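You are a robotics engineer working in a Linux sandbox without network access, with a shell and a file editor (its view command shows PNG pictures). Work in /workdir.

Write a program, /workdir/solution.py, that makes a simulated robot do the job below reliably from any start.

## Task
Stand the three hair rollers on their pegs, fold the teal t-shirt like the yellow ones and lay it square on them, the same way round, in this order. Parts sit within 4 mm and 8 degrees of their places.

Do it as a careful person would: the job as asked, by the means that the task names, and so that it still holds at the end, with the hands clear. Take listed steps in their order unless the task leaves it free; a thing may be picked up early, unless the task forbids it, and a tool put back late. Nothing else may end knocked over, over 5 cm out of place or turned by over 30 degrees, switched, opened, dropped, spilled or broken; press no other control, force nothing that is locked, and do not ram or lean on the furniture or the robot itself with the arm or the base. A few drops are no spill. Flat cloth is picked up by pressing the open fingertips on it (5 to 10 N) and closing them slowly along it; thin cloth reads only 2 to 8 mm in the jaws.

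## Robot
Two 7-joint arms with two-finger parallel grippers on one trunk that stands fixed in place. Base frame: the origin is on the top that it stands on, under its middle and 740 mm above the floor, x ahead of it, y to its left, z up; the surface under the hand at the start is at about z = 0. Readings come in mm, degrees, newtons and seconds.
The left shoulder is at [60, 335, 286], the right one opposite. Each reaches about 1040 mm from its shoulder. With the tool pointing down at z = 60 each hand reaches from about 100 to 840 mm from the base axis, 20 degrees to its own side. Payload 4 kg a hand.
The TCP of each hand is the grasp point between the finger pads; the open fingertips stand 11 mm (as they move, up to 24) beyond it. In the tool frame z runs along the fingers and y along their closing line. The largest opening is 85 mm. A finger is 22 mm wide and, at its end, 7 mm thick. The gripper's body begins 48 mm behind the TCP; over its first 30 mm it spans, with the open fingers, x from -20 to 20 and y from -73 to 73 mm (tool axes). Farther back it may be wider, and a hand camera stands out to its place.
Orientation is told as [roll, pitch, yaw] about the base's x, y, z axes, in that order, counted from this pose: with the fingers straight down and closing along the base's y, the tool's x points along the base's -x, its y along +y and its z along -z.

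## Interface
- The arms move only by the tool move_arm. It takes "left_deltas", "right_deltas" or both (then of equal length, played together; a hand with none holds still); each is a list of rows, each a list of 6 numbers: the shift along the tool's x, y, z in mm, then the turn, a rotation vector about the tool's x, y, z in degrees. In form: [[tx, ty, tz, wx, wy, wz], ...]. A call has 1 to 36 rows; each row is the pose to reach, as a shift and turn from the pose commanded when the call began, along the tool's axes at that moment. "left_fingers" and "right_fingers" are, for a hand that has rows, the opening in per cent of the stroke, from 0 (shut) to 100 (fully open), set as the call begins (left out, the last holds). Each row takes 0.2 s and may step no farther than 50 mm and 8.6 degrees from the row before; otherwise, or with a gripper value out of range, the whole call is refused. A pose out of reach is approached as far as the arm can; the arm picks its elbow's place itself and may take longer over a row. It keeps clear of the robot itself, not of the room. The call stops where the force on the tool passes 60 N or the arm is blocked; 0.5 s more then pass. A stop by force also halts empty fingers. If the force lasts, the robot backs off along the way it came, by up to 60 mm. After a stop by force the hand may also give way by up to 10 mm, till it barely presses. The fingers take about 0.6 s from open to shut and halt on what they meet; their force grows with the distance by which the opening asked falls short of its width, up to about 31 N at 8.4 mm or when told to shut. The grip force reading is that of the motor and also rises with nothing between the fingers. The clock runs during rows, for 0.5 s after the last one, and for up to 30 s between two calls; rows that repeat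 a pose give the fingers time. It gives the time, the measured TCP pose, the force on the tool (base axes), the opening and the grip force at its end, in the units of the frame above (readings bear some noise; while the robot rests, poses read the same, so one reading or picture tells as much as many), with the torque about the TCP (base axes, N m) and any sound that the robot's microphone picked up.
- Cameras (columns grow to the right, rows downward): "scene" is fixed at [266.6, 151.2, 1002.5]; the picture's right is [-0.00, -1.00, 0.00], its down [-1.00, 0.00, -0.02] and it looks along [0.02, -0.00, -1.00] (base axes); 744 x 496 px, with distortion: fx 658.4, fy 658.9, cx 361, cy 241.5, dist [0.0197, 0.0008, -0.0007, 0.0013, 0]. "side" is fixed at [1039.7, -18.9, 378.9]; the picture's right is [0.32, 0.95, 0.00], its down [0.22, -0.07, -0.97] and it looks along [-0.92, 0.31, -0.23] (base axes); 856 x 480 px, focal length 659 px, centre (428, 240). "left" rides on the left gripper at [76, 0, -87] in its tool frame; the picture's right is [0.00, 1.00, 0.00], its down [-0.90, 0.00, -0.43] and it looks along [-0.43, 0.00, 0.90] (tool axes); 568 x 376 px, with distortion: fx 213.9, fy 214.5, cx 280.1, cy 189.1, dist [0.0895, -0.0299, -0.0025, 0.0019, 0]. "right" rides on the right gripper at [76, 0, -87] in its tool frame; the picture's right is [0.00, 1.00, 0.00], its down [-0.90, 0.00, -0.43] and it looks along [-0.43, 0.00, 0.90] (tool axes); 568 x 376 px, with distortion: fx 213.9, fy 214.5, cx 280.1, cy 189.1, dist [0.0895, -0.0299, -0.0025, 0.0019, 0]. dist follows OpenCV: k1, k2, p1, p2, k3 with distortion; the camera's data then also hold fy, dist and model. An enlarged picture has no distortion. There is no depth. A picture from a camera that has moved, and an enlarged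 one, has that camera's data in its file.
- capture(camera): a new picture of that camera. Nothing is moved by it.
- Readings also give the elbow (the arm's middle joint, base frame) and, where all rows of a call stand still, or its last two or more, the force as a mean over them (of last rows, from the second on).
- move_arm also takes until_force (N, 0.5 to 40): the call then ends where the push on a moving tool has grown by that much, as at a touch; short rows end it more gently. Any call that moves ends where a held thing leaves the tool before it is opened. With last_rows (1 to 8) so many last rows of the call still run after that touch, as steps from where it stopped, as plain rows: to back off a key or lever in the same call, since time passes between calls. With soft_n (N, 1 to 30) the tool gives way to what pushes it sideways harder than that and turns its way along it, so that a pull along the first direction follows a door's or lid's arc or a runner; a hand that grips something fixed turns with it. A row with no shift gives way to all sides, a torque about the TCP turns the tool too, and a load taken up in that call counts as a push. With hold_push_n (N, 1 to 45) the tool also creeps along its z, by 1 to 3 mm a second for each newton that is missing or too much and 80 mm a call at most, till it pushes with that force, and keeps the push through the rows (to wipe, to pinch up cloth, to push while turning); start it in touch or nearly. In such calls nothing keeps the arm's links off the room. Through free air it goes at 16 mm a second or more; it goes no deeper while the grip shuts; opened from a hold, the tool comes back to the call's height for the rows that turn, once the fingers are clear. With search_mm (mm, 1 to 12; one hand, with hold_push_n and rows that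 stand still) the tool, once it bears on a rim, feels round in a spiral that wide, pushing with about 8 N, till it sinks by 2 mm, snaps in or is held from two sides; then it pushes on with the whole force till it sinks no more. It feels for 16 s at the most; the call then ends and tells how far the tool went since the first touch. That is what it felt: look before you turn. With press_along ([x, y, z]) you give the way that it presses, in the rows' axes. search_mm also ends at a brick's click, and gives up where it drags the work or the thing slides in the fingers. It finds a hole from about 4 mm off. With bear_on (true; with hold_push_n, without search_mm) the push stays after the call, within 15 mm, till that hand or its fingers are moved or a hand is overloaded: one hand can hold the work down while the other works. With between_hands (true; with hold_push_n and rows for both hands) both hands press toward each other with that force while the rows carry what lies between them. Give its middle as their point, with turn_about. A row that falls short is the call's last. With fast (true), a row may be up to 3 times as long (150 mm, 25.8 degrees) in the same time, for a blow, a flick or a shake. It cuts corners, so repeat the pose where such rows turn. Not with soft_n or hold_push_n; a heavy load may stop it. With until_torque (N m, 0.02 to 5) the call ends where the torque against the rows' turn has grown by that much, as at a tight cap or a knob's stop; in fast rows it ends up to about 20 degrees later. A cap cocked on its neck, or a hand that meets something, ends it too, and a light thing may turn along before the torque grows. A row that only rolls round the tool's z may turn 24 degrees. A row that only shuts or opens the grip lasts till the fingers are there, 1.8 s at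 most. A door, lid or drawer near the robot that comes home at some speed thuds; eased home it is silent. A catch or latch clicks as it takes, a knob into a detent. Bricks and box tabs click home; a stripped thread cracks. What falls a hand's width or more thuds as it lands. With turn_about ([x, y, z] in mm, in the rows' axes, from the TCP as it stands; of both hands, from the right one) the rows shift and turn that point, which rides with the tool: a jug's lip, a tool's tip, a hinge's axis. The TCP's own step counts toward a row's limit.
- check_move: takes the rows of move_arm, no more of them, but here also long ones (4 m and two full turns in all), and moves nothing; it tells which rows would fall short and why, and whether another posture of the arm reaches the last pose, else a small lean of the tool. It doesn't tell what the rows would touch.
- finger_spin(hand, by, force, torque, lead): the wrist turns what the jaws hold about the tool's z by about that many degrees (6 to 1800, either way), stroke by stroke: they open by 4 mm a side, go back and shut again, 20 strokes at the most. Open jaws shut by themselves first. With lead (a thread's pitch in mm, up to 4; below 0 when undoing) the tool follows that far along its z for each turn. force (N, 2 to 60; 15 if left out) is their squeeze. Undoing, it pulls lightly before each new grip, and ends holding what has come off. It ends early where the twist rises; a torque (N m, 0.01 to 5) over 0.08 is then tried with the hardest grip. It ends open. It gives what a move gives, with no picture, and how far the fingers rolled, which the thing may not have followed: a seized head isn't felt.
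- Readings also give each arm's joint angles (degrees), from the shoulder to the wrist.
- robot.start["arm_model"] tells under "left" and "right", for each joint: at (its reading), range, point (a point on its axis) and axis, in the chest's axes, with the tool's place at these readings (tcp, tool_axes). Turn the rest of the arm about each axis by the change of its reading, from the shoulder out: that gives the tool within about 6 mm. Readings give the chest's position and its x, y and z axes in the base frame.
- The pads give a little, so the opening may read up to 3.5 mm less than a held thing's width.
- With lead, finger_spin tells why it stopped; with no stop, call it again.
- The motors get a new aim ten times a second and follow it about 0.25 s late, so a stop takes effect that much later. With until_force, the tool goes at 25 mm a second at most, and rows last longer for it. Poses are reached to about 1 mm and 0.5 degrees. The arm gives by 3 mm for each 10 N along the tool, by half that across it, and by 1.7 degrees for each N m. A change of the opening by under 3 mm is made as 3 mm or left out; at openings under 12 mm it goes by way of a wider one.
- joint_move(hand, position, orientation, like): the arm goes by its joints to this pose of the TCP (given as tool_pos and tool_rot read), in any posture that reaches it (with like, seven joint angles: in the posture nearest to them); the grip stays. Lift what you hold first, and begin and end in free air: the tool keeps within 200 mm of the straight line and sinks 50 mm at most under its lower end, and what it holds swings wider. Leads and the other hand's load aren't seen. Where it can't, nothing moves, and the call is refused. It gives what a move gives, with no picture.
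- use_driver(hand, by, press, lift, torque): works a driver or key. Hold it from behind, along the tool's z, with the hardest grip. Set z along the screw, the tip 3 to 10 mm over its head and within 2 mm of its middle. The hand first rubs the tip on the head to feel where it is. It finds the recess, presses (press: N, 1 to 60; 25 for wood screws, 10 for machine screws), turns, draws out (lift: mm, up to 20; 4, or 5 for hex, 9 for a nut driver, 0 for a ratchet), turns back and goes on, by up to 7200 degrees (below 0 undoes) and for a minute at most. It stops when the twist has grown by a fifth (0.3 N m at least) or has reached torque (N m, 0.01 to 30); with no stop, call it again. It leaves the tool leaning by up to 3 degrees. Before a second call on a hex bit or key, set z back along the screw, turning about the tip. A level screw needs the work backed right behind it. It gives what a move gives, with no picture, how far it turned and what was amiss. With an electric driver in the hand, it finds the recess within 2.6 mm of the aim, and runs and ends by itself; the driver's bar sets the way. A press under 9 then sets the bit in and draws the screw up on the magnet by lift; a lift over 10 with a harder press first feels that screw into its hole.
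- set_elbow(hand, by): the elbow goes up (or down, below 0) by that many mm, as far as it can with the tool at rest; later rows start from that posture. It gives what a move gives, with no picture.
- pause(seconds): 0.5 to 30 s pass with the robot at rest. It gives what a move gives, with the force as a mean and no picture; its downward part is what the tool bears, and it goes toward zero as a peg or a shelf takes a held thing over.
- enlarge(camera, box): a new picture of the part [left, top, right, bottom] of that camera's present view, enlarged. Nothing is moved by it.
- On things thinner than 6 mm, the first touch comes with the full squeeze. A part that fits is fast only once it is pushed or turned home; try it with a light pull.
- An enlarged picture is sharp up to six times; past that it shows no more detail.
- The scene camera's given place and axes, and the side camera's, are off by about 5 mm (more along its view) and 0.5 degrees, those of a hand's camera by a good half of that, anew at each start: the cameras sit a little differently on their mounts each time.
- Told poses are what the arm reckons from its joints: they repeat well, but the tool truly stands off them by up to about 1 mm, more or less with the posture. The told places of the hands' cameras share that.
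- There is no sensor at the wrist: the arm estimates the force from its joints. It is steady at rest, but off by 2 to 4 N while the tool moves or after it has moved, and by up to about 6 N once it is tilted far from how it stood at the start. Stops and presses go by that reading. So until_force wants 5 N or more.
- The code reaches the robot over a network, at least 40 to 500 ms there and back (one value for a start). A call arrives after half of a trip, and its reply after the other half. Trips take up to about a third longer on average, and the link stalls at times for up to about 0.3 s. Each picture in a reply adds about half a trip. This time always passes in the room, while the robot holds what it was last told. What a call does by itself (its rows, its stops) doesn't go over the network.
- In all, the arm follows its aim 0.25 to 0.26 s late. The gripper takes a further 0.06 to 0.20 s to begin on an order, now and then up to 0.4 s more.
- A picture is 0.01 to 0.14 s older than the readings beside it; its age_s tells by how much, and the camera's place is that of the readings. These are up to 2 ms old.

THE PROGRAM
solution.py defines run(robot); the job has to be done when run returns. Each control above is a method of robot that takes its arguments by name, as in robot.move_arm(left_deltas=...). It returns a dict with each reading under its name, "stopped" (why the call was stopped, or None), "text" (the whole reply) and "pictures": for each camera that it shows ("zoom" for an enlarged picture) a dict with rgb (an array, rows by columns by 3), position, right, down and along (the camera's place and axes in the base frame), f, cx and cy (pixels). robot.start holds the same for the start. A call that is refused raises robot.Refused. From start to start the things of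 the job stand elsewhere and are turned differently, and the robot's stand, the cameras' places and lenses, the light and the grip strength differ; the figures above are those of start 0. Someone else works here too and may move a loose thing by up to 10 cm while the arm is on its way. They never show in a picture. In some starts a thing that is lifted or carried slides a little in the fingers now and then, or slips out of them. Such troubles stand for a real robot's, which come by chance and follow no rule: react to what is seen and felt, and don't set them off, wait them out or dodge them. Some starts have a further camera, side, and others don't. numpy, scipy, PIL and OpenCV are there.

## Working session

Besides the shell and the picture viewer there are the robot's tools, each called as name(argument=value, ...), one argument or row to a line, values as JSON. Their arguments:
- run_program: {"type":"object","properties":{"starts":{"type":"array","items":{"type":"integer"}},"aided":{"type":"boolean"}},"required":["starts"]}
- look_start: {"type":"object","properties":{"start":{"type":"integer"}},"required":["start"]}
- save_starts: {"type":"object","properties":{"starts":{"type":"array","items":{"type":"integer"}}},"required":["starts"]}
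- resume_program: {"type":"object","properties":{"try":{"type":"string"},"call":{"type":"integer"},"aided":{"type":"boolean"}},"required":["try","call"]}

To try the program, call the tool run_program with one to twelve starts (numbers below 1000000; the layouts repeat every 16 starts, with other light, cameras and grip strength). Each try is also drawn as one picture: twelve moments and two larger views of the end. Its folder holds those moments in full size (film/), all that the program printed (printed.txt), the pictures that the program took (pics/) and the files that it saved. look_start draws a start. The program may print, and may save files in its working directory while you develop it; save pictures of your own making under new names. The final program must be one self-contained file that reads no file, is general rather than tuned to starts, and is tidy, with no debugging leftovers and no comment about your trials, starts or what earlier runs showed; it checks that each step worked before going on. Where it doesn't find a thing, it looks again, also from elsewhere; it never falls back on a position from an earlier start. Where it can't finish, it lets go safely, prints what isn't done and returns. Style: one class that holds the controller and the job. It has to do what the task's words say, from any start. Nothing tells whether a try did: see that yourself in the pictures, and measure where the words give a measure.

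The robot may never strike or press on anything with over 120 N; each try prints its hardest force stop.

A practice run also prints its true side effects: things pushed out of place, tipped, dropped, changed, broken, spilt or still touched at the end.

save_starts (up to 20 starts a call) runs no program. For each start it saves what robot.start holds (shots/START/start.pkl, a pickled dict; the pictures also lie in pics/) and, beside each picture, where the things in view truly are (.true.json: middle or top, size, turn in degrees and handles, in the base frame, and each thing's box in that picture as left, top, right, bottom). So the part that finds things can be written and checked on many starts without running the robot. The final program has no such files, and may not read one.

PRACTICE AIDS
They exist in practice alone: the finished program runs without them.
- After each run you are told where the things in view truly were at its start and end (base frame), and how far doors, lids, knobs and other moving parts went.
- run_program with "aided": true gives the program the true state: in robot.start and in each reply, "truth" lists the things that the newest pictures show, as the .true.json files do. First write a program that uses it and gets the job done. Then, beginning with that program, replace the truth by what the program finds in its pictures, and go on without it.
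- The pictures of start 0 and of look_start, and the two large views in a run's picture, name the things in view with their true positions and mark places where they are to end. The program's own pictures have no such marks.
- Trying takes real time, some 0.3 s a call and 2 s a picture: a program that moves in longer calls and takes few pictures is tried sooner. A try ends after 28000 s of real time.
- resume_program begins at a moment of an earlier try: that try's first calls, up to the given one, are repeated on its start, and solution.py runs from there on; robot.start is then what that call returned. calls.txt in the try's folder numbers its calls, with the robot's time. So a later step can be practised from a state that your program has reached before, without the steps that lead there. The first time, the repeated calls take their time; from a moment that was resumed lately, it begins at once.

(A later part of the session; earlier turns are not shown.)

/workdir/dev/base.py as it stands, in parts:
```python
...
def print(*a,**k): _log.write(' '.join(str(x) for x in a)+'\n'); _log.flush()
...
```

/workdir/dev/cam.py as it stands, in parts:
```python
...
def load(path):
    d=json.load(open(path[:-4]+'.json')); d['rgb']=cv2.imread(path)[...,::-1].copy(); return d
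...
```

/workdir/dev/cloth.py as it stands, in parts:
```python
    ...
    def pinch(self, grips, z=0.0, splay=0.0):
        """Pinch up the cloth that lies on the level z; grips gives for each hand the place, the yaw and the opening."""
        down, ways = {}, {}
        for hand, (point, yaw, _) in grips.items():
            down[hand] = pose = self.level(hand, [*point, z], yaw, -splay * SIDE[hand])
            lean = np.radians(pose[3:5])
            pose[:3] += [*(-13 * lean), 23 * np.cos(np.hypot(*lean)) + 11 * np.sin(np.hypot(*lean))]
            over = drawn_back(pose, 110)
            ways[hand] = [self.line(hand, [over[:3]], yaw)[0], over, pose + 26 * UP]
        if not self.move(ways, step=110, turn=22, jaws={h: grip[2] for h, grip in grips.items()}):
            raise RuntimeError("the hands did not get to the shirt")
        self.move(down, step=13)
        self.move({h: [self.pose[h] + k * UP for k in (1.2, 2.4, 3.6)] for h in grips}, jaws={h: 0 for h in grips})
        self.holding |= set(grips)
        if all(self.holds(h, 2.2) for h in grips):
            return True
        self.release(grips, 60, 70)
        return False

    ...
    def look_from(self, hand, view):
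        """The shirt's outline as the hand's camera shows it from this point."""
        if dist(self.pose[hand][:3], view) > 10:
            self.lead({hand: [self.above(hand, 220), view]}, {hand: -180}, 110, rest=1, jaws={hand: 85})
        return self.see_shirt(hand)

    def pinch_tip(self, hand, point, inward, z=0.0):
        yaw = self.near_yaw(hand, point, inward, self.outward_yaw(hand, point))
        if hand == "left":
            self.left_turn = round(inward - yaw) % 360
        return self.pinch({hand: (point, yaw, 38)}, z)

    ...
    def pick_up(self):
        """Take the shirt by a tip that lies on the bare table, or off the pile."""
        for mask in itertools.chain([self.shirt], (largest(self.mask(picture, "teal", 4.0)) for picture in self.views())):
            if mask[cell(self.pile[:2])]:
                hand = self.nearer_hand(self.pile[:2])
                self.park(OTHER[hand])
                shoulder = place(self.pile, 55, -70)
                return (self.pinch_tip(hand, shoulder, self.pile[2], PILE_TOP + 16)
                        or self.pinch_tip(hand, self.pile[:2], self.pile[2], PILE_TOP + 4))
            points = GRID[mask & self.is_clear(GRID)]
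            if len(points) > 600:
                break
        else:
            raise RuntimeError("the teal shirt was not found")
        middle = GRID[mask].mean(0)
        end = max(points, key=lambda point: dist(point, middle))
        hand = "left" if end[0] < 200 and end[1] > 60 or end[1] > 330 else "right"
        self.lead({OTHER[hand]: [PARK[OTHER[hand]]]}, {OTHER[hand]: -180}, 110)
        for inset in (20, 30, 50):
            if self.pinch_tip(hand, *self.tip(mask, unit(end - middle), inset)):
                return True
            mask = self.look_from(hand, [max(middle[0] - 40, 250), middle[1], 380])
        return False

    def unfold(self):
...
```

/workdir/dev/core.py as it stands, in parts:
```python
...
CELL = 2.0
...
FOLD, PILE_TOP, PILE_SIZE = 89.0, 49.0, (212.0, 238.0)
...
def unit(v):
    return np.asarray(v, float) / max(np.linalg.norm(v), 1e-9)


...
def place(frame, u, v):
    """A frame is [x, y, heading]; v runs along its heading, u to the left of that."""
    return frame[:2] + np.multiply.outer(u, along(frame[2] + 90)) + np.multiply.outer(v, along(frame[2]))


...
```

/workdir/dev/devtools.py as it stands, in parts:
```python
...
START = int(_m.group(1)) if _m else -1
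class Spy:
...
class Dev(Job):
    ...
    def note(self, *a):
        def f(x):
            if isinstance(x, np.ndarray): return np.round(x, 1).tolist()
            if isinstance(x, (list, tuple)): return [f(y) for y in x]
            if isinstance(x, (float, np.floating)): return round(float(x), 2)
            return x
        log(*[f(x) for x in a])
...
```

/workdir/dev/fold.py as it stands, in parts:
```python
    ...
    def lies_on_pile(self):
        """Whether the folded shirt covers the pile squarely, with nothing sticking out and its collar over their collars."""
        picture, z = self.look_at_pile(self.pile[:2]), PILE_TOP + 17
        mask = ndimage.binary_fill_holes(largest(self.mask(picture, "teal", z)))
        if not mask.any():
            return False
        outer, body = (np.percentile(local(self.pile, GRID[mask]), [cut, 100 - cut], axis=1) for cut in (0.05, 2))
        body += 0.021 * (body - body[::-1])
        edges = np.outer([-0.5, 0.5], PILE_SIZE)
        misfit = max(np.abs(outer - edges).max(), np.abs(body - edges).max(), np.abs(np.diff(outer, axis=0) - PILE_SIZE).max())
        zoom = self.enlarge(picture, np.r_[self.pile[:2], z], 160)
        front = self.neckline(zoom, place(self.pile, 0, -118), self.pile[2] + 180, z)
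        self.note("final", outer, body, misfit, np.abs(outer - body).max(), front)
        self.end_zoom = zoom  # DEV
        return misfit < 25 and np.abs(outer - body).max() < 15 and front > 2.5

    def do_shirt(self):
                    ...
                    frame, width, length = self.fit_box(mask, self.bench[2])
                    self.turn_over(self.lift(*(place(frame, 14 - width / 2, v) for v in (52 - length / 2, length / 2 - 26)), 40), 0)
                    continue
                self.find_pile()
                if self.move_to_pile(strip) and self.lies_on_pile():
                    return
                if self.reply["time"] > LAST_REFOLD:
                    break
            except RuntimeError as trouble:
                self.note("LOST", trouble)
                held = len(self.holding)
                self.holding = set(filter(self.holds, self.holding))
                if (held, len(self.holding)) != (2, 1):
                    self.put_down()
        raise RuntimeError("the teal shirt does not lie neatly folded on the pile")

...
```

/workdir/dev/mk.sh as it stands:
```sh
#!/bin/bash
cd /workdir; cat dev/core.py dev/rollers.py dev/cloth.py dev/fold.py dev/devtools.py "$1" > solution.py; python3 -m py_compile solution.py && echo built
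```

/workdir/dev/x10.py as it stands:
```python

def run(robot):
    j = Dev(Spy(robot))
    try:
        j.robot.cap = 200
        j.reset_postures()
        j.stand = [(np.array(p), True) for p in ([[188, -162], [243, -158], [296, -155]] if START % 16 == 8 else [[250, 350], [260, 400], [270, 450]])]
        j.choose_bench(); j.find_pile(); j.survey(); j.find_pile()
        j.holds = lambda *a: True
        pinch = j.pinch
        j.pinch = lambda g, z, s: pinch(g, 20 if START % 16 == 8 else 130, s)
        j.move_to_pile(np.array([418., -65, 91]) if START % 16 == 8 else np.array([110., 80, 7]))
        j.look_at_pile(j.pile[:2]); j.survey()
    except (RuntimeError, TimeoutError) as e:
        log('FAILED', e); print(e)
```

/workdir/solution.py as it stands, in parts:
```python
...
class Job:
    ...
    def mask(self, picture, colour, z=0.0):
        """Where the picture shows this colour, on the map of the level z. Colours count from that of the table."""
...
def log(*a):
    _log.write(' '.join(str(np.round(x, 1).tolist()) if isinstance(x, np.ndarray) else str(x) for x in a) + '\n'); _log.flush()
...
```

View /tmp/a.png

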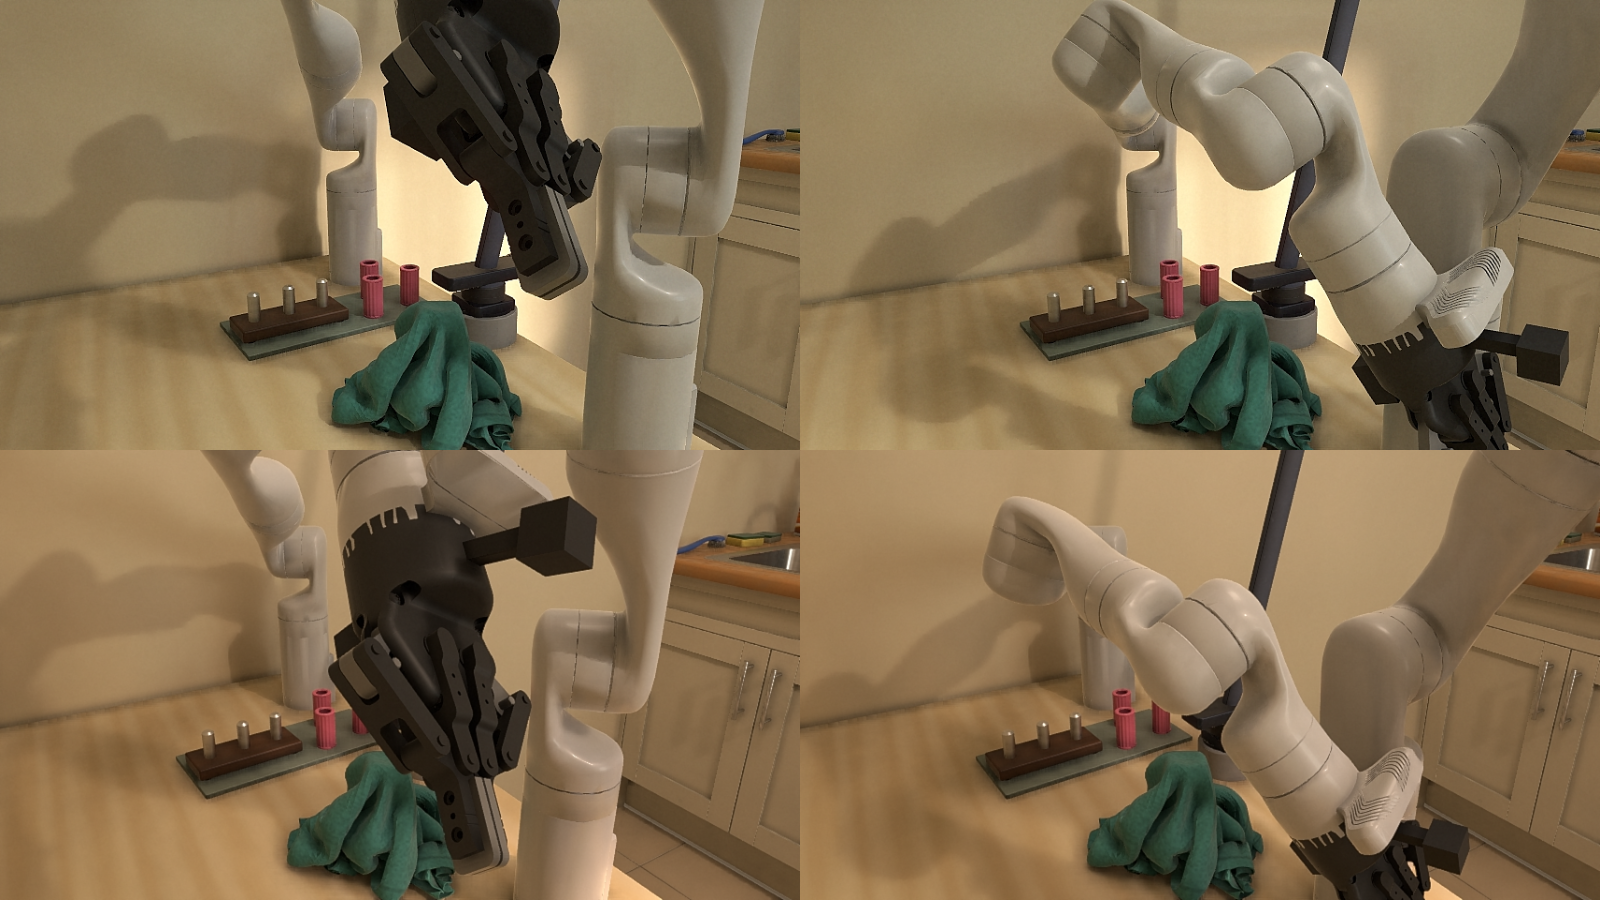

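```bash
cd /workdir; python3 dev/sheet.py 028 1:9 152,168 0.6 6; grep -B14 "LOST" runs/028_start152/log.txt | cut -c1-230 | head -32; grep -B9 "LOST" runs/028_start168/log.txt | cut -c1-230 | head -24
```

```text
#69 move n=2 t=110.8 dt=1.7 real=2 L 175,542,380 F3,-0,0 w85.2 E58,338 J-64,1,-2,94,0,100,62 R 360,-300,380 F-0,2,0 w84.8 E101,-319 J23,5,20,88,-1,96,-3 
#70 move n=5 t=114.7 dt=3.9 real=4 L 386,244,400 F2,-1,-1 w85.2 E112,347 J-12,8,-31,82,4,95,-102 R 360,-300,380 F-0,2,0 w84.8 E101,-319 J23,5,20,88,-1,96,-3 
#71 capture left [[247, 139, 3], [162, 122, 20], [158, 244, 1], [228, 66, 1]] [81, 191, 3] 0.17
#72 move n=5 t=116.8 dt=2.1 real=2 L 411,45,289 F2,-1,-2 w85.2 E227,289 J16,25,-35,83,14,77,-135 R 360,-300,380 F-0,2,0 w84.8 E101,-319 J23,5,20,88,-1,96,-3 
#73 capture left [[247, 139, 3], [162, 122, 20], [158, 244, 1], [228, 66, 1]] [81, 191, 3] 0.17
#74 move n=6 t=120.4 dt=3.6 real=5 L 450,491,400 F1,0,-1 w85.2 E139,475 J-58,24,-59,70,20,96,5 
#75 move n=9 t=123.6 dt=3.2 real=18 R 244,95,50 F0,0,1 w38.4 E214,-101 J57,41,-14,102,14,39,73 
#76 move n=2 t=125.7 dt=2.1 real=38 R 245,98,30 F-0,-0,12 w36.4 E219,-90 J58,43,-13,103,15,35,72 
#77 move n=3 t=127.0 dt=1.3 real=26 R 245,97,31 F1,2,7 w7.2 E218,-90 J58,43,-13,102,15,36,72 
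#78 move n=12 t=130.9 dt=3.9 real=99 L 450,490,400 F2,1,-0 w85.2 E139,473 J-58,24,-58,71,20,96,4 R 492,280,670 F-2,0,1 w6.8 E167,-180 J56,26,5,38,-4,51,2 
#79 move n=7 t=134.4 dt=3.5 real=78 R 491,279,671 F-2,2,-0 w6.8 E164,-179 J57,26,6,38,-6,51,2 
#80 move n=16 t=139.0 dt=4.6 real=97 L 431,251,340 F2,1,-1 w85.2 E162,409 J-34,18,-62,88,16,83,-29 R 156,-10,311 F1,1,0 w6.8 E79,-291 J72,6,-2,100,0,76,0 
#81 capture left [[195, -51, 50], [276, 24, 2], [267, 103, 2], [150, -18, 254]] [113, 35, 104] 0.14
view 3 
LOST the shirt is not in view
--
#115 move n=2 t=221.1 dt=1.8 real=17 L 330,355,190 F1,-0,-2 w4.4 E103,336 J-1,6,5,125,-0,51,-84 R 296,-86,229 F1,0,-0 w70.0 E149,-313 J15,13,-37,110,9,60,-26 
#116 move n=7 t=223.5 dt=2.4 real=24 R 529,141,378 F-1,-1,1 w84.8 E285,-170 J37,42,-26,38,20,86,-53 
#117 capture right [[458, 103, 2], [284, -92, 16], [501, 118, 2], [302, 358, 105]] [380, 343, 80] 0.38
view 6 
trailing 10.62 4.24
#118 move n=5 t=225.8 dt=2.3 real=30 R 488,113,47 F0,0,-0 w38.0 E349,-122 J37,58,-21,65,21,61,-78 
#119 move n=2 t=226.9 dt=1.1 real=13 R 488,114,26 F-1,-1,9 w38.4 E353,-117 J37,60,-20,66,21,58,-78 
#120 move n=3 t=228.1 dt=1.2 real=15 R 489,113,28 F1,1,5 w4.8 E353,-118 J37,60,-20,65,21,59,-78 
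#121 move n=4 t=230.9 dt=2.8 real=31 L 330,354,191 F3,-0,-1 w70.0 E101,336 J-1,6,4,125,-0,51,-85 
#122 move n=10 t=233.5 dt=2.6 real=48 L 449,492,400 F1,-0,0 w85.2 E160,374 J-21,15,2,72,-0,93,23 R 490,281,667 F-2,1,1 w4.0 E220,-203 J40,30,-39,37,33,54,-12 
#123 move n=7 t=236.3 dt=2.8 real=49 R 491,281,667 F-2,1,2 w4.0 E221,-204 J40,30,-40,38,34,54,-12 
#124 move n=16 t=240.9 dt=4.6 real=89 L 430,253,339 F1,-0,-2 w85.2 E132,331 J4,10,-10,90,2,81,-14 R 156,-10,308 F0,1,1 w3.6 E131,-299 J29,11,-52,99,9,77,-10 
#125 capture left [[146, -24, 277], [271, -2, 11], [161, 0, 279], [273, 69, 1]] [226, 29, 65] 0.13
view 7 
LOST the shirt is not in view
--
#83 move n=6 t=134.1 dt=3.7 real=5 L 450,490,399 F1,-1,-0 w85.2 E137,475 J-59,24,-59,71,20,96,5 
#84 move n=7 t=136.4 dt=2.3 real=12 R 256,107,49 F-1,-0,-1 w38.5 E192,-84 J63,42,-4,99,4,40,-64 
#85 move n=2 t=137.6 dt=1.2 real=21 R 256,109,29 F-1,-0,9 w38.8 E198,-73 J63,44,-4,99,5,37,-64 
#86 move n=3 t=139.6 dt=2.0 real=40 R 257,109,30 F-0,1,7 w8.0 E197,-74 J63,44,-4,99,5,37,-64 
#87 move n=12 t=142.8 dt=3.2 real=93 L 450,490,400 F2,-0,-0 w85.2 E137,474 J-59,24,-59,71,20,96,4 R 488,279,671 F3,1,-2 w7.2 E187,-194 J49,26,-15,38,13,52,-5 
#88 move n=7 t=145.6 dt=2.8 real=61 R 489,280,671 F1,1,-3 w7.2 E186,-197 J48,26,-15,39,12,50,-5 
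#89 move n=16 t=149.7 dt=4.1 real=90 L 429,249,339 F1,1,1 w85.2 E159,404 J-33,18,-61,89,16,82,-29 R 155,-10,309 F2,0,-2 w7.2 E94,-296 J52,7,-24,99,3,76,-3 
#90 capture left [[150, 42, 63], [206, 48, 12], [244, 19, 3], [166, -18, 240]] [148, -105, 87] 0.12
view 3 
LOST the shirt is not in view
--
#99 move n=6 t=171.6 dt=3.8 real=5 L 450,491,400 F-0,-0,-0 w85.2 E139,454 J-54,21,-50,71,16,95,8 
#100 move n=7 t=174.2 dt=2.6 real=9 R 304,160,49 F2,-0,-0 w38.0 E219,-61 J60,48,-5,84,5,48,-87 
#101 move n=2 t=175.3 dt=1.1 real=14 R 305,161,30 F-0,-1,9 w38.5 E221,-52 J61,50,-4,84,5,45,-87 
#102 move n=3 t=176.6 dt=1.3 real=24 R 305,162,31 F1,-0,8 w7.2 E221,-52 J61,50,-4,84,5,46,-87 
#103 move n=10 t=179.5 dt=2.9 real=57 L 450,490,400 F-0,-0,-0 w85.2 E139,454 J-54,21,-50,71,16,95,8 R 489,280,670 F2,2,-4 w6.5 E194,-196 J47,27,-20,38,17,52,-7 
#104 move n=7 t=182.2 dt=2.7 real=31 R 489,279,671 F1,1,-3 w6.5 E193,-200 J46,26,-20,39,16,51,-6 
#105 move n=16 t=186.3 dt=4.1 real=49 L 430,250,340 F1,1,1 w85.2 E155,394 J-30,16,-56,89,14,82,-27 R 154,-11,310 F1,0,-0 w6.5 E100,-298 J46,7,-31,99,4,76,-4 
#106 capture left [[230, 122, 13], [320, 65, 11], [259, 37, 19], [182, 41, 227]] [185, 52, 210] 0.15
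view 4 
LOST the shirt hangs in a bunch
```

View /tmp/a.png

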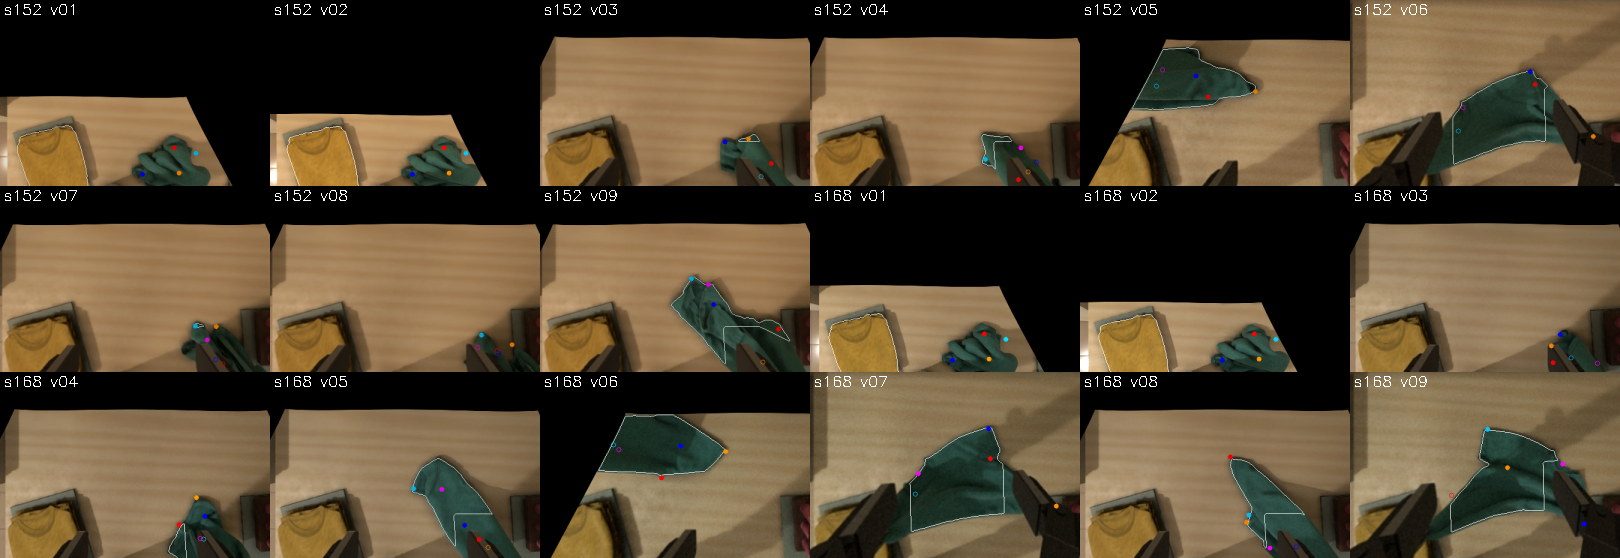

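```bash
cd /workdir; cat > /tmp/y.py <<'E'
import sys,glob,json,pickle,os,numpy as np,cv2
sys.path.insert(0,'/workdir'); os.chdir('/tmp')
import solution as S
for d in sorted(glob.glob('/workdir/runs/02[78]_start*')):
    if not os.path.exists(d+'/end.pkl'): continue
    fs=sorted(glob.glob(d+'/pics/*.png')); z=max(i for i,f in enumerate(fs) if 'zoom' in f)
    f=[f for f in fs[:z] if 'left' in f or 'right' in f][-1]
    pic={k:np.array(v) if isinstance(v,list) else v for k,v in json.load(open(f[:-3]+'json')).items()}; pic['rgb']=cv2.imread(f)[...,::-1].copy()
    cam='left' if 'left' in f else 'right'
    class R:
        start=pickle.load(open('/workdir/shots/0/start.pkl','rb'))
        def capture(camera): return {'pictures':{camera:pic}}
    j=S.Job(R); p=j.capture(cam)
    print(d.split('/')[-1], j.mask(p,'yellow',49).sum()*4, [l.split()[1] for l in open(d+'/log.txt') if l.startswith('TRUE')])
E
python3 /tmp/y.py
```

```text
027_start64 0 ['True']
027_start66 464 ['True']
027_start69 0 ['True', 'True', 'True', 'True']
027_start70 0 ['True']
027_start71 0 ['True']
027_start73 0 ['True']
027_start75 0 ['True']
027_start77 0 ['True']
027_start78 0 ['True']
027_start79 0 ['True']
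028_start152 10172 ['False']
028_start168 3756 ['False']
028_start80 0 ['True']
028_start82 0 ['True']
028_start83 10648 ['False']
028_start84 0 ['True']
028_start87 0 ['True']
028_start92 0 ['True']
028_start93 7400 ['True']
```

```bash
cd /workdir; python3 - <<'E'
p='/workdir/dev/fold.py'; s=open(p).read()
s=s.replace('''        self.note("final", outer, body, misfit, np.abs(outer - body).max(), front)
        self.end_zoom = zoom  # DEV
        return misfit < 25 and np.abs(outer - body).max() < 15 and front > 2.5''','''        uncovered = self.mask(picture, "yellow", PILE_TOP).sum() * CELL ** 2
        self.note("final", outer, body, misfit, np.abs(outer - body).max(), front, uncovered)
        self.end_zoom = zoom  # DEV
        return misfit < 25 and np.abs(outer - body).max() < 15 and front > 2.5 and uncovered < 5000''')
s=s.replace('''                if not mask.any():
                    continue
                self.capture("side")  # DEV''','''                if mask.sum() * CELL ** 2 < 40000:
                    continue
                self.capture("side")  # DEV''')
open(p,'w').write(s)
p='/workdir/dev/cloth.py'; s=open(p).read()
s=s.replace('''                shoulder = place(self.pile, 55, -70)
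                return (self.pinch_tip(hand, shoulder, self.pile[2], PILE_TOP + 16)
                        or self.pinch_tip(hand, self.pile[:2], self.pile[2], PILE_TOP + 4))''','''                if not self.pinch_tip(hand, place(self.pile, 55, -70), self.pile[2], PILE_TOP + 16):
                    self.pinch_tip(hand, self.pile[:2], self.pile[2], PILE_TOP + 4)
                return''')
s=s.replace('''unit(end - middle), inset)):
                return True
            mask = self.look_from(hand, [max(middle[0] - 40, 250), middle[1], 380])
        return False
''','''unit(end - middle), inset)):
                return
            mask = self.look_from(hand, [max(middle[0] - 40, 250), middle[1], 380])
''')
s=s.replace('''"""Pinch up the cloth that lies on the level z; grips gives for each hand the place, the yaw and the opening."""''','''"""Pinch up the cloth on the level z; grips gives each hand's place, yaw and opening, and splay leans the hands apart."""''')
open(p,'w').write(s)
E
cat > dev/x11.py <<'E'

def run(robot):
    j = Dev(Spy(robot))
    j.robot.cap = 740
    lies = j.lies_on_pile
    def lies_on_pile():
        ok = lies()
        j.capture('side'); log('TRUE', ok, j.robot.truth)
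        pickle.dump(j.end_zoom, open('end.pkl', 'wb'))
        return ok or START % 16 == 8
    j.lies_on_pile = lies_on_pile
    try:
        j.run()
    except TimeoutError as e:
        log('FAILED', e); print(e)
E
cat > dev/tidy.py <<'E'
import re,sys
src=''.join(open(f'/workdir/dev/{n}.py').read() for n in ('core','rollers','cloth','fold'))
src=re.sub(r'    def note\(self, \*a\):\n        pass\n\n','',src)
src=re.sub(r'    def show\(self, \*a, \*\*k\):\n        pass\n\n\n','',src)
lines=[l for l in src.split('\n') if not re.match(r'\s*self\.(note|show)\(',l) and '# DEV' not in l]
src='\n'.join(lines).rstrip()+'\n\n\ndef run(robot):\n    Job(robot).run()\n'
src=src.replace('except RuntimeError as trouble:\n                held','except RuntimeError:\n                held')
open(sys.argv[1],'w').write(src)
E
python3 dev/tidy.py /tmp/final.py; python3 -m pyflakes /tmp/final.py 2>&1 | head; python3 -m py_compile /tmp/final.py; wc /tmp/final.py; awk '{ if (length($0)>140) print FILENAME": "FNR": "length($0) }' /tmp/final.py; dev/mk.sh dev/x11.py; grep -n "capture(camera='scene')" dev/devtools.py
```

```text
python3.13: No module named pyflakes
  988  6498 54274 /tmp/final.py
/tmp/final.py: 469: 150
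/tmp/final.py: 768: 146
/tmp/final.py: 803: 144
/tmp/final.py: 829: 145
/tmp/final.py: 875: 154
/tmp/final.py: 904: 149
built
52:        self.robot.capture(camera='scene'); tr = self.robot.truth
```

run_program(
  starts=[184,200,216,201,202,205,206,207,209,211,213,214],
  aided=false,
)

```text
start 184: the program ran to its end; ended at 490 s after 223 calls; force stops 0; side effects: none; picture: runs/031_start184/film.png
truly, at the start (base frame, mm): roller stand middle [241.0, -158.0, 39.0], turned -86.0 degrees; hair roller middle [115.0, -131.0, 39.0], turned -86.0 degrees; hair roller middle [87.0, -204.0, 39.0], turned -86.0 degrees; hair roller middle [40.0, -148.0, 39.0], turned -86.0 degrees; teal t-shirt middle [174.0, 143.0, 36.0], its own corners (two of the hem, then the upper outer ends) [[247.0, 139.0, 3.0], [162.0, 122.0, 20.0], [158.0, 244.0, 1.0], [228.0, 66.0, 1.0]], the middle of its top edge [81.0, 191.0, 3.0], 17% lying open; roller board middle [169.0, -162.0, 4.0], turned -86.0 degrees
truly, at the end (base frame, mm): roller stand middle [240.0, -158.0, 39.0], turned -86.0 degrees; hair roller middle [187.0, -162.0, 59.0], turned -85.0 degrees; hair roller middle [241.0, -158.0, 59.0], turned -71.0 degrees; hair roller middle [294.0, -154.0, 59.0], turned -144.0 degrees; teal t-shirt middle [184.0, 537.0, 64.0], its own corners (two of the hem, then the upper outer ends) [[234.0, 676.0, 42.0], [295.0, 503.0, 56.0], [227.0, 552.0, 64.0], [261.0, 526.0, 75.0]], the middle of its top edge [300.0, 554.0, 51.0], 28% lying open; roller board middle [169.0, -162.0, 4.0], turned -86.0 degrees; folded yellow t-shirt middle [187.0, 540.0, 39.0], turned -73.0 degrees

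start 200: the program ran to its end; ended at 448 s after 221 calls; force stops 0; side effects: none; picture: runs/031_start200/film.png
truly, at the start (base frame, mm): roller stand middle [241.0, -157.0, 39.0], turned -86.0 degrees; hair roller middle [115.0, -130.0, 39.0], turned -86.0 degrees; hair roller middle [87.0, -203.0, 39.0], turned -86.0 degrees; hair roller middle [40.0, -148.0, 39.0], turned -86.0 degrees; teal t-shirt middle [174.0, 143.0, 36.0], its own corners (two of the hem, then the upper outer ends) [[247.0, 139.0, 3.0], [162.0, 122.0, 20.0], [158.0, 244.0, 1.0], [228.0, 66.0, 1.0]], the middle of its top edge [81.0, 191.0, 3.0], 17% lying open; roller board middle [169.0, -162.0, 4.0], turned -86.0 degrees
truly, at the end (base frame, mm): roller stand middle [243.0, -158.0, 39.0], turned -86.0 degrees; hair roller middle [190.0, -162.0, 59.0], turned -97.0 degrees; hair roller middle [244.0, -158.0, 59.0], turned -71.0 degrees; hair roller middle [298.0, -154.0, 59.0], turned -138.0 degrees; teal t-shirt middle [193.0, 528.0, 65.0], its own corners (two of the hem, then the upper outer ends) [[270.0, 637.0, 51.0], [291.0, 488.0, 58.0], [255.0, 537.0, 59.0], [278.0, 553.0, 52.0]], the middle of its top edge [314.0, 525.0, 49.0], 28% lying open; roller board middle [171.0, -162.0, 4.0], turned -86.0 degrees; folded yellow t-shirt middle [185.0, 539.0, 39.0], turned -73.0 degrees

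start 216: the program ran to its end; ended at 435 s after 222 calls; force stops 0; side effects: none; picture: runs/031_start216/film.png
truly, at the start (base frame, mm): roller stand middle [241.0, -158.0, 39.0], turned -86.0 degrees; hair roller middle [115.0, -131.0, 39.0], turned -86.0 degrees; hair roller middle [87.0, -204.0, 39.0], turned -86.0 degrees; hair roller middle [40.0, -148.0, 39.0], turned -86.0 degrees; teal t-shirt middle [174.0, 143.0, 36.0], its own corners (two of the hem, then the upper outer ends) [[247.0, 139.0, 3.0], [162.0, 122.0, 20.0], [158.0, 244.0, 1.0], [228.0, 66.0, 1.0]], the middle of its top edge [81.0, 191.0, 3.0], 17% lying open; roller board middle [169.0, -162.0, 4.0], turned -86.0 degrees
truly, at the end (base frame, mm): roller stand middle [241.0, -159.0, 39.0], turned -86.0 degrees; hair roller middle [188.0, -163.0, 59.0], turned -110.0 degrees; hair roller middle [242.0, -160.0, 59.0], turned -71.0 degrees; hair roller middle [296.0, -156.0, 59.0], turned -146.0 degrees; teal t-shirt middle [198.0, 525.0, 64.0], its own corners (two of the hem, then the upper outer ends) [[270.0, 639.0, 48.0], [280.0, 477.0, 54.0], [287.0, 523.0, 64.0], [259.0, 559.0, 66.0]], the middle of its top edge [317.0, 515.0, 42.0], 30% lying open; roller board middle [169.0, -163.0, 4.0], turned -86.0 degrees

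start 201: the program ran to its end; ended at 740 s after 342 calls; force stops 0; side effects: wrap tee is still touched; picture: runs/031_start201/film.png
truly, at the start (base frame, mm): roller stand middle [239.0, 382.0, 39.0], turned 108.0 degrees; hair roller middle [368.0, 387.0, 39.0], turned 108.0 degrees; hair roller middle [377.0, 465.0, 39.0], turned 108.0 degrees; hair roller middle [436.0, 424.0, 39.0], turned 108.0 degrees; teal t-shirt middle [326.0, 107.0, 36.0], its own corners (two of the hem, then the upper outer ends) [[253.0, 111.0, 3.0], [338.0, 128.0, 20.0], [342.0, 6.0, 1.0], [272.0, 184.0, 1.0]], the middle of its top edge [419.0, 59.0, 3.0], 17% lying open; folded yellow t-shirt middle [333.0, -184.0, 39.0], turned 112.0 degrees; folded yellow t-shirt middle [325.0, -195.0, 18.0], turned 109.0 degrees; linen board middle [329.0, -189.0, 4.0], turned 111.0 degrees; roller board middle [307.0, 404.0, 4.0], turned 108.0 degrees
truly, at the end (base frame, mm): roller stand middle [239.0, 381.0, 39.0], turned 108.0 degrees; hair roller middle [187.0, 365.0, 59.0], turned 124.0 degrees; hair roller middle [239.0, 382.0, 59.0], turned 100.0 degrees; hair roller middle [291.0, 397.0, 59.0], turned 105.0 degrees; teal t-shirt middle [483.0, 284.0, 68.0], its own corners (two of the hem, then the upper outer ends) [[489.0, 447.0, 270.0], [506.0, 442.0, 17.0], [444.0, 111.0, 3.0], [458.0, 288.0, 1.0]], the middle of its top edge [528.0, 151.0, 2.0], 25% lying open; folded yellow t-shirt middle [334.0, -184.0, 39.0], turned 112.0 degrees; linen board middle [329.0, -189.0, 4.0], turned 111.0 degrees; folded yellow t-shirt middle [325.0, -195.0, 18.0], turned 109.0 degrees; roller board middle [307.0, 404.0, 4.0], turned 108.0 degrees
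dev limit

start 202: the program ran to its end; ended at 743 s after 377 calls; force stops 0; side effects: wrap tee is still touched; picture: runs/031_start202/film.png
truly, at the start (base frame, mm): roller stand middle [295.0, 416.0, 39.0], turned 97.0 degrees; hair roller middle [422.0, 395.0, 39.0], turned 97.0 degrees; hair roller middle [447.0, 469.0, 39.0], turned 97.0 degrees; hair roller middle [496.0, 417.0, 39.0], turned 97.0 degrees; teal t-shirt middle [335.0, 81.0, 35.0], its own corners (two of the hem, then the upper outer ends) [[360.0, 21.0, 1.0], [313.0, 72.0, 1.0], [347.0, 187.0, 2.0], [375.0, 105.0, 1.0]], the middle of its top edge [356.0, 96.0, 78.0], 17% lying open; roller board middle [367.0, 424.0, 4.0], turned 97.0 degrees; folded yellow t-shirt middle [379.0, -227.0, 39.0], turned 81.0 degrees; folded yellow t-shirt middle [369.0, -222.0, 18.0], turned 78.0 degrees; linen board middle [373.0, -228.0, 4.0], turned 80.0 degrees
truly, at the end (base frame, mm): roller stand middle [295.0, 416.0, 39.0], turned 97.0 degrees; hair roller middle [241.0, 410.0, 59.0], turned 130.0 degrees; hair roller middle [295.0, 415.0, 59.0], turned 98.0 degrees; hair roller middle [348.0, 422.0, 59.0], turned 102.0 degrees; teal t-shirt middle [505.0, 266.0, 357.0], its own corners (two of the hem, then the upper outer ends) [[564.0, 238.0, 278.0], [504.0, 294.0, 104.0], [486.0, 225.0, 136.0], [508.0, 305.0, 669.0]], the middle of its top edge [482.0, 318.0, 383.0], 11% lying open; roller board middle [367.0, 424.0, 4.0], turned 97.0 degrees
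dev limit

start 205: the program ran to its end; ended at 293 s after 161 calls; force stops 0; side effects: none; picture: runs/031_start205/film.png
truly, at the start (base frame, mm): roller stand middle [292.0, 404.0, 39.0], turned 101.0 degrees; hair roller middle [420.0, 393.0, 39.0], turned 101.0 degrees; hair roller middle [439.0, 469.0, 39.0], turned 101.0 degrees; hair roller middle [493.0, 421.0, 39.0], turned 101.0 degrees; teal t-shirt middle [326.0, 107.0, 36.0], its own corners (two of the hem, then the upper outer ends) [[253.0, 111.0, 3.0], [338.0, 128.0, 20.0], [342.0, 6.0, 1.0], [272.0, 184.0, 1.0]], the middle of its top edge [419.0, 59.0, 3.0], 17% lying open; roller board middle [363.0, 418.0, 4.0], turned 101.0 degrees; folded yellow t-shirt middle [329.0, -271.0, 39.0], turned 118.0 degrees; folded yellow t-shirt middle [322.0, -279.0, 18.0], turned 116.0 degrees; linen board middle [325.0, -276.0, 4.0], turned 117.0 degrees
truly, at the end (base frame, mm): roller stand middle [292.0, 404.0, 39.0], turned 101.0 degrees; hair roller middle [240.0, 394.0, 59.0], turned 131.0 degrees; hair roller middle [293.0, 405.0, 59.0], turned 98.0 degrees; hair roller middle [346.0, 414.0, 59.0], turned 105.0 degrees; teal t-shirt middle [333.0, -275.0, 64.0], its own corners (two of the hem, then the upper outer ends) [[287.0, -415.0, 37.0], [232.0, -263.0, 62.0], [279.0, -295.0, 62.0], [258.0, -268.0, 77.0]], the middle of its top edge [226.0, -338.0, 49.0], 29% lying open; folded yellow t-shirt middle [329.0, -271.0, 39.0], turned 118.0 degrees; folded yellow t-shirt middle [322.0, -279.0, 18.0], turned 116.0 degrees; linen board middle [325.0, -276.0, 4.0], turned 117.0 degrees; roller board middle [363.0, 418.0, 4.0], turned 101.0 degrees

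start 206: the program ran to its end; ended at 741 s after 347 calls; force stops 0; side effects: none; picture: runs/031_start206/film.png
truly, at the start (base frame, mm): roller stand middle [236.0, 394.0, 39.0], turned 94.0 degrees; hair roller middle [362.0, 368.0, 39.0], turned 94.0 degrees; hair roller middle [390.0, 441.0, 39.0], turned 94.0 degrees; hair roller middle [437.0, 386.0, 39.0], turned 94.0 degrees; teal t-shirt middle [326.0, 107.0, 36.0], its own corners (two of the hem, then the upper outer ends) [[253.0, 111.0, 3.0], [338.0, 128.0, 20.0], [342.0, 6.0, 1.0], [272.0, 184.0, 1.0]], the middle of its top edge [419.0, 59.0, 3.0], 17% lying open; roller board middle [308.0, 399.0, 4.0], turned 94.0 degrees; folded yellow t-shirt middle [330.0, -197.0, 39.0], turned 110.0 degrees; folded yellow t-shirt middle [321.0, -209.0, 18.0], turned 107.0 degrees; linen board middle [325.0, -201.0, 4.0], turned 108.0 degrees
truly, at the end (base frame, mm): roller stand middle [236.0, 394.0, 39.0], turned 94.0 degrees; hair roller middle [182.0, 390.0, 59.0], turned 133.0 degrees; hair roller middle [236.0, 393.0, 59.0], turned 96.0 degrees; hair roller middle [290.0, 398.0, 59.0], turned 101.0 degrees; teal t-shirt middle [332.0, 95.0, 7.0], its own corners (two of the hem, then the upper outer ends) [[571.0, 98.0, -29.0], [564.0, 160.0, -22.0], [256.0, 20.0, 3.0], [198.0, 148.0, 6.0]], the middle of its top edge [114.0, 68.0, 2.0], 47% lying open; folded yellow t-shirt middle [330.0, -197.0, 39.0], turned 110.0 degrees; roller board middle [308.0, 399.0, 4.0], turned 94.0 degrees; linen board middle [325.0, -201.0, 4.0], turned 108.0 degrees; folded yellow t-shirt middle [321.0, -209.0, 18.0], turned 107.0 degrees
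dev limit

start 207: the program ran to its end; ended at 40 s after 19 calls; force stops 0; side effects: none; picture: runs/031_start207/film.png
truly, at the start (base frame, mm): roller stand middle [282.0, 418.0, 39.0], turned 88.0 degrees; hair roller middle [405.0, 379.0, 39.0], turned 88.0 degrees; hair roller middle [441.0, 448.0, 39.0], turned 88.0 degrees; hair roller middle [481.0, 389.0, 39.0], turned 88.0 degrees; teal t-shirt middle [309.0, 119.0, 35.0], its own corners (two of the hem, then the upper outer ends) [[284.0, 179.0, 1.0], [331.0, 128.0, 1.0], [297.0, 13.0, 2.0], [269.0, 94.0, 1.0]], the middle of its top edge [288.0, 104.0, 78.0], 17% lying open; roller board middle [354.0, 416.0, 4.0], turned 88.0 degrees; folded yellow t-shirt middle [337.0, -268.0, 39.0], turned 118.0 degrees; folded yellow t-shirt middle [331.0, -277.0, 18.0], turned 116.0 degrees; linen board middle [334.0, -273.0, 4.0], turned 117.0 degrees
truly, at the end (base frame, mm): roller stand middle [282.0, 418.0, 39.0], turned 88.0 degrees; hair roller middle [405.0, 379.0, 39.0], turned 88.0 degrees; hair roller middle [441.0, 448.0, 39.0], turned 88.0 degrees; hair roller middle [481.0, 389.0, 39.0], turned 88.0 degrees; teal t-shirt middle [309.0, 119.0, 35.0], its own corners (two of the hem, then the upper outer ends) [[284.0, 179.0, 1.0], [331.0, 128.0, 1.0], [297.0, 13.0, 2.0], [269.0, 94.0, 1.0]], the middle of its top edge [288.0, 104.0, 78.0], 17% lying open; folded yellow t-shirt middle [337.0, -268.0, 39.0], turned 118.0 degrees; folded yellow t-shirt middle [331.0, -277.0, 18.0], turned 116.0 degrees; linen board middle [334.0, -273.0, 4.0], turned 117.0 degrees; roller board middle [354.0, 416.0, 4.0], turned 88.0 degrees
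Not done: stand the hair rollers on their pegs; fold the teal shirt onto the yellow ones (the roller stand was not found)

start 209: the program ran to its end; ended at 511 s after 251 calls; force stops 0; side effects: none; picture: runs/031_start209/film.png
truly, at the start (base frame, mm): roller stand middle [256.0, 392.0, 39.0], turned 95.0 degrees; hair roller middle [383.0, 367.0, 39.0], turned 95.0 degrees; hair roller middle [410.0, 441.0, 39.0], turned 95.0 degrees; hair roller middle [458.0, 387.0, 39.0], turned 95.0 degrees; teal t-shirt middle [318.0, 93.0, 36.0], its own corners (two of the hem, then the upper outer ends) [[391.0, 89.0, 3.0], [306.0, 72.0, 20.0], [303.0, 194.0, 1.0], [372.0, 16.0, 1.0]], the middle of its top edge [225.0, 141.0, 3.0], 16% lying open; roller board middle [328.0, 398.0, 4.0], turned 95.0 degrees; folded yellow t-shirt middle [334.0, -246.0, 39.0], turned 99.0 degrees; folded yellow t-shirt middle [322.0, -259.0, 18.0], turned 97.0 degrees; linen board middle [329.0, -250.0, 4.0], turned 98.0 degrees
truly, at the end (base frame, mm): roller stand middle [257.0, 392.0, 39.0], turned 95.0 degrees; hair roller middle [202.0, 387.0, 59.0], turned 130.0 degrees; hair roller middle [257.0, 391.0, 59.0], turned 96.0 degrees; hair roller middle [310.0, 397.0, 59.0], turned 93.0 degrees; teal t-shirt middle [336.0, -244.0, 64.0], its own corners (two of the hem, then the upper outer ends) [[244.0, -336.0, 54.0], [250.0, -200.0, 68.0], [291.0, -222.0, 74.0], [278.0, -208.0, 80.0]], the middle of its top edge [216.0, -269.0, 49.0], 29% lying open; folded yellow t-shirt middle [334.0, -246.0, 39.0], turned 99.0 degrees; folded yellow t-shirt middle [322.0, -259.0, 18.0], turned 97.0 degrees; linen board middle [329.0, -250.0, 4.0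], turned 98.0 degrees; roller board middle [328.0, 398.0, 4.0], turned 95.0 degrees

start 211: the program ran to its end; ended at 375 s after 181 calls; force stops 0; side effects: none; picture: runs/031_start211/film.png
truly, at the start (base frame, mm): roller stand middle [297.0, 423.0, 39.0], turned 93.0 degrees; hair roller middle [423.0, 396.0, 39.0], turned 93.0 degrees; hair roller middle [452.0, 468.0, 39.0], turned 93.0 degrees; hair roller middle [498.0, 413.0, 39.0], turned 93.0 degrees; teal t-shirt middle [309.0, 119.0, 35.0], its own corners (two of the hem, then the upper outer ends) [[284.0, 179.0, 1.0], [331.0, 128.0, 1.0], [297.0, 13.0, 2.0], [269.0, 94.0, 1.0]], the middle of its top edge [288.0, 104.0, 78.0], 17% lying open; roller board middle [369.0, 427.0, 4.0], turned 93.0 degrees; folded yellow t-shirt middle [337.0, -259.0, 39.0], turned 79.0 degrees; folded yellow t-shirt middle [327.0, -255.0, 18.0], turned 76.0 degrees; linen board middle [331.0, -260.0, 4.0], turned 78.0 degrees
truly, at the end (base frame, mm): roller stand middle [297.0, 423.0, 39.0], turned 93.0 degrees; hair roller middle [244.0, 419.0, 59.0], turned 140.0 degrees; hair roller middle [298.0, 423.0, 59.0], turned 96.0 degrees; hair roller middle [351.0, 426.0, 59.0], turned 100.0 degrees; teal t-shirt middle [345.0, -250.0, 65.0], its own corners (two of the hem, then the upper outer ends) [[251.0, -266.0, 60.0], [271.0, -172.0, 56.0], [277.0, -244.0, 62.0], [288.0, -216.0, 76.0]], the middle of its top edge [235.0, -211.0, 52.0], 28% lying open; folded yellow t-shirt middle [337.0, -259.0, 39.0], turned 79.0 degrees; folded yellow t-shirt middle [327.0, -255.0, 18.0], turned 76.0 degrees; linen board middle [331.0, -260.0, 4.0], turned 78.0 degrees; roller board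 middle [369.0, 427.0, 4.0], turned 93.0 degrees

start 213: the program ran to its end; ended at 406 s after 201 calls; force stops 0; side effects: none; picture: runs/031_start213/film.png
truly, at the start (base frame, mm): roller stand middle [241.0, 437.0, 39.0], turned 80.0 degrees; hair roller middle [357.0, 382.0, 39.0], turned 80.0 degrees; hair roller middle [402.0, 446.0, 39.0], turned 80.0 degrees; hair roller middle [434.0, 382.0, 39.0], turned 80.0 degrees; teal t-shirt middle [309.0, 119.0, 35.0], its own corners (two of the hem, then the upper outer ends) [[284.0, 179.0, 1.0], [331.0, 128.0, 1.0], [297.0, 13.0, 2.0], [269.0, 94.0, 1.0]], the middle of its top edge [288.0, 104.0, 78.0], 17% lying open; roller board middle [312.0, 425.0, 4.0], turned 80.0 degrees; folded yellow t-shirt middle [323.0, -187.0, 39.0], turned 82.0 degrees; folded yellow t-shirt middle [314.0, -183.0, 18.0], turned 80.0 degrees; linen board middle [318.0, -189.0, 4.0], turned 81.0 degrees
truly, at the end (base frame, mm): roller stand middle [241.0, 437.0, 39.0], turned 80.0 degrees; hair roller middle [188.0, 446.0, 59.0], turned 102.0 degrees; hair roller middle [241.0, 438.0, 59.0], turned 92.0 degrees; hair roller middle [293.0, 427.0, 59.0], turned 96.0 degrees; teal t-shirt middle [320.0, -194.0, 65.0], its own corners (two of the hem, then the upper outer ends) [[202.0, -234.0, 52.0], [244.0, -141.0, 59.0], [250.0, -196.0, 57.0], [238.0, -187.0, 61.0]], the middle of its top edge [205.0, -169.0, 49.0], 28% lying open; folded yellow t-shirt middle [324.0, -187.0, 39.0], turned 82.0 degrees; folded yellow t-shirt middle [314.0, -183.0, 18.0], turned 80.0 degrees; linen board middle [318.0, -189.0, 4.0], turned 81.0 degrees; roller board middle [312.0, 425.0, 4.0], turned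 80.0 degrees

start 214: the program ran to its end; ended at 294 s after 159 calls; force stops 0; side effects: none; picture: runs/031_start214/film.png
truly, at the start (base frame, mm): roller stand middle [252.0, 426.0, 39.0], turned 104.0 degrees; hair roller middle [381.0, 422.0, 39.0], turned 104.0 degrees; hair roller middle [396.0, 499.0, 39.0], turned 104.0 degrees; hair roller middle [452.0, 453.0, 39.0], turned 104.0 degrees; teal t-shirt middle [335.0, 81.0, 35.0], its own corners (two of the hem, then the upper outer ends) [[360.0, 21.0, 1.0], [313.0, 72.0, 1.0], [347.0, 187.0, 2.0], [375.0, 105.0, 1.0]], the middle of its top edge [356.0, 96.0, 78.0], 17% lying open; roller board middle [322.0, 444.0, 4.0], turned 104.0 degrees; folded yellow t-shirt middle [323.0, -186.0, 39.0], turned 67.0 degrees; folded yellow t-shirt middle [313.0, -190.0, 18.0], turned 64.0 degrees; linen board middle [317.0, -187.0, 4.0], turned 66.0 degrees
truly, at the end (base frame, mm): roller stand middle [252.0, 426.0, 39.0], turned 104.0 degrees; hair roller middle [200.0, 413.0, 59.0], turned 139.0 degrees; hair roller middle [252.0, 426.0, 59.0], turned 104.0 degrees; hair roller middle [304.0, 439.0, 59.0], turned 110.0 degrees; teal t-shirt middle [325.0, -181.0, 64.0], its own corners (two of the hem, then the upper outer ends) [[200.0, -197.0, 51.0], [258.0, -77.0, 59.0], [263.0, -157.0, 76.0], [289.0, -136.0, 78.0]], the middle of its top edge [223.0, -128.0, 51.0], 28% lying open; folded yellow t-shirt middle [323.0, -186.0, 39.0], turned 67.0 degrees; folded yellow t-shirt middle [313.0, -190.0, 18.0], turned 64.0 degrees; linen board middle [317.0, -187.0, 4.0], turned 66.0 degrees; roller board middle [322.0, 444.0, 4.0], turned 104.0 degrees
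```

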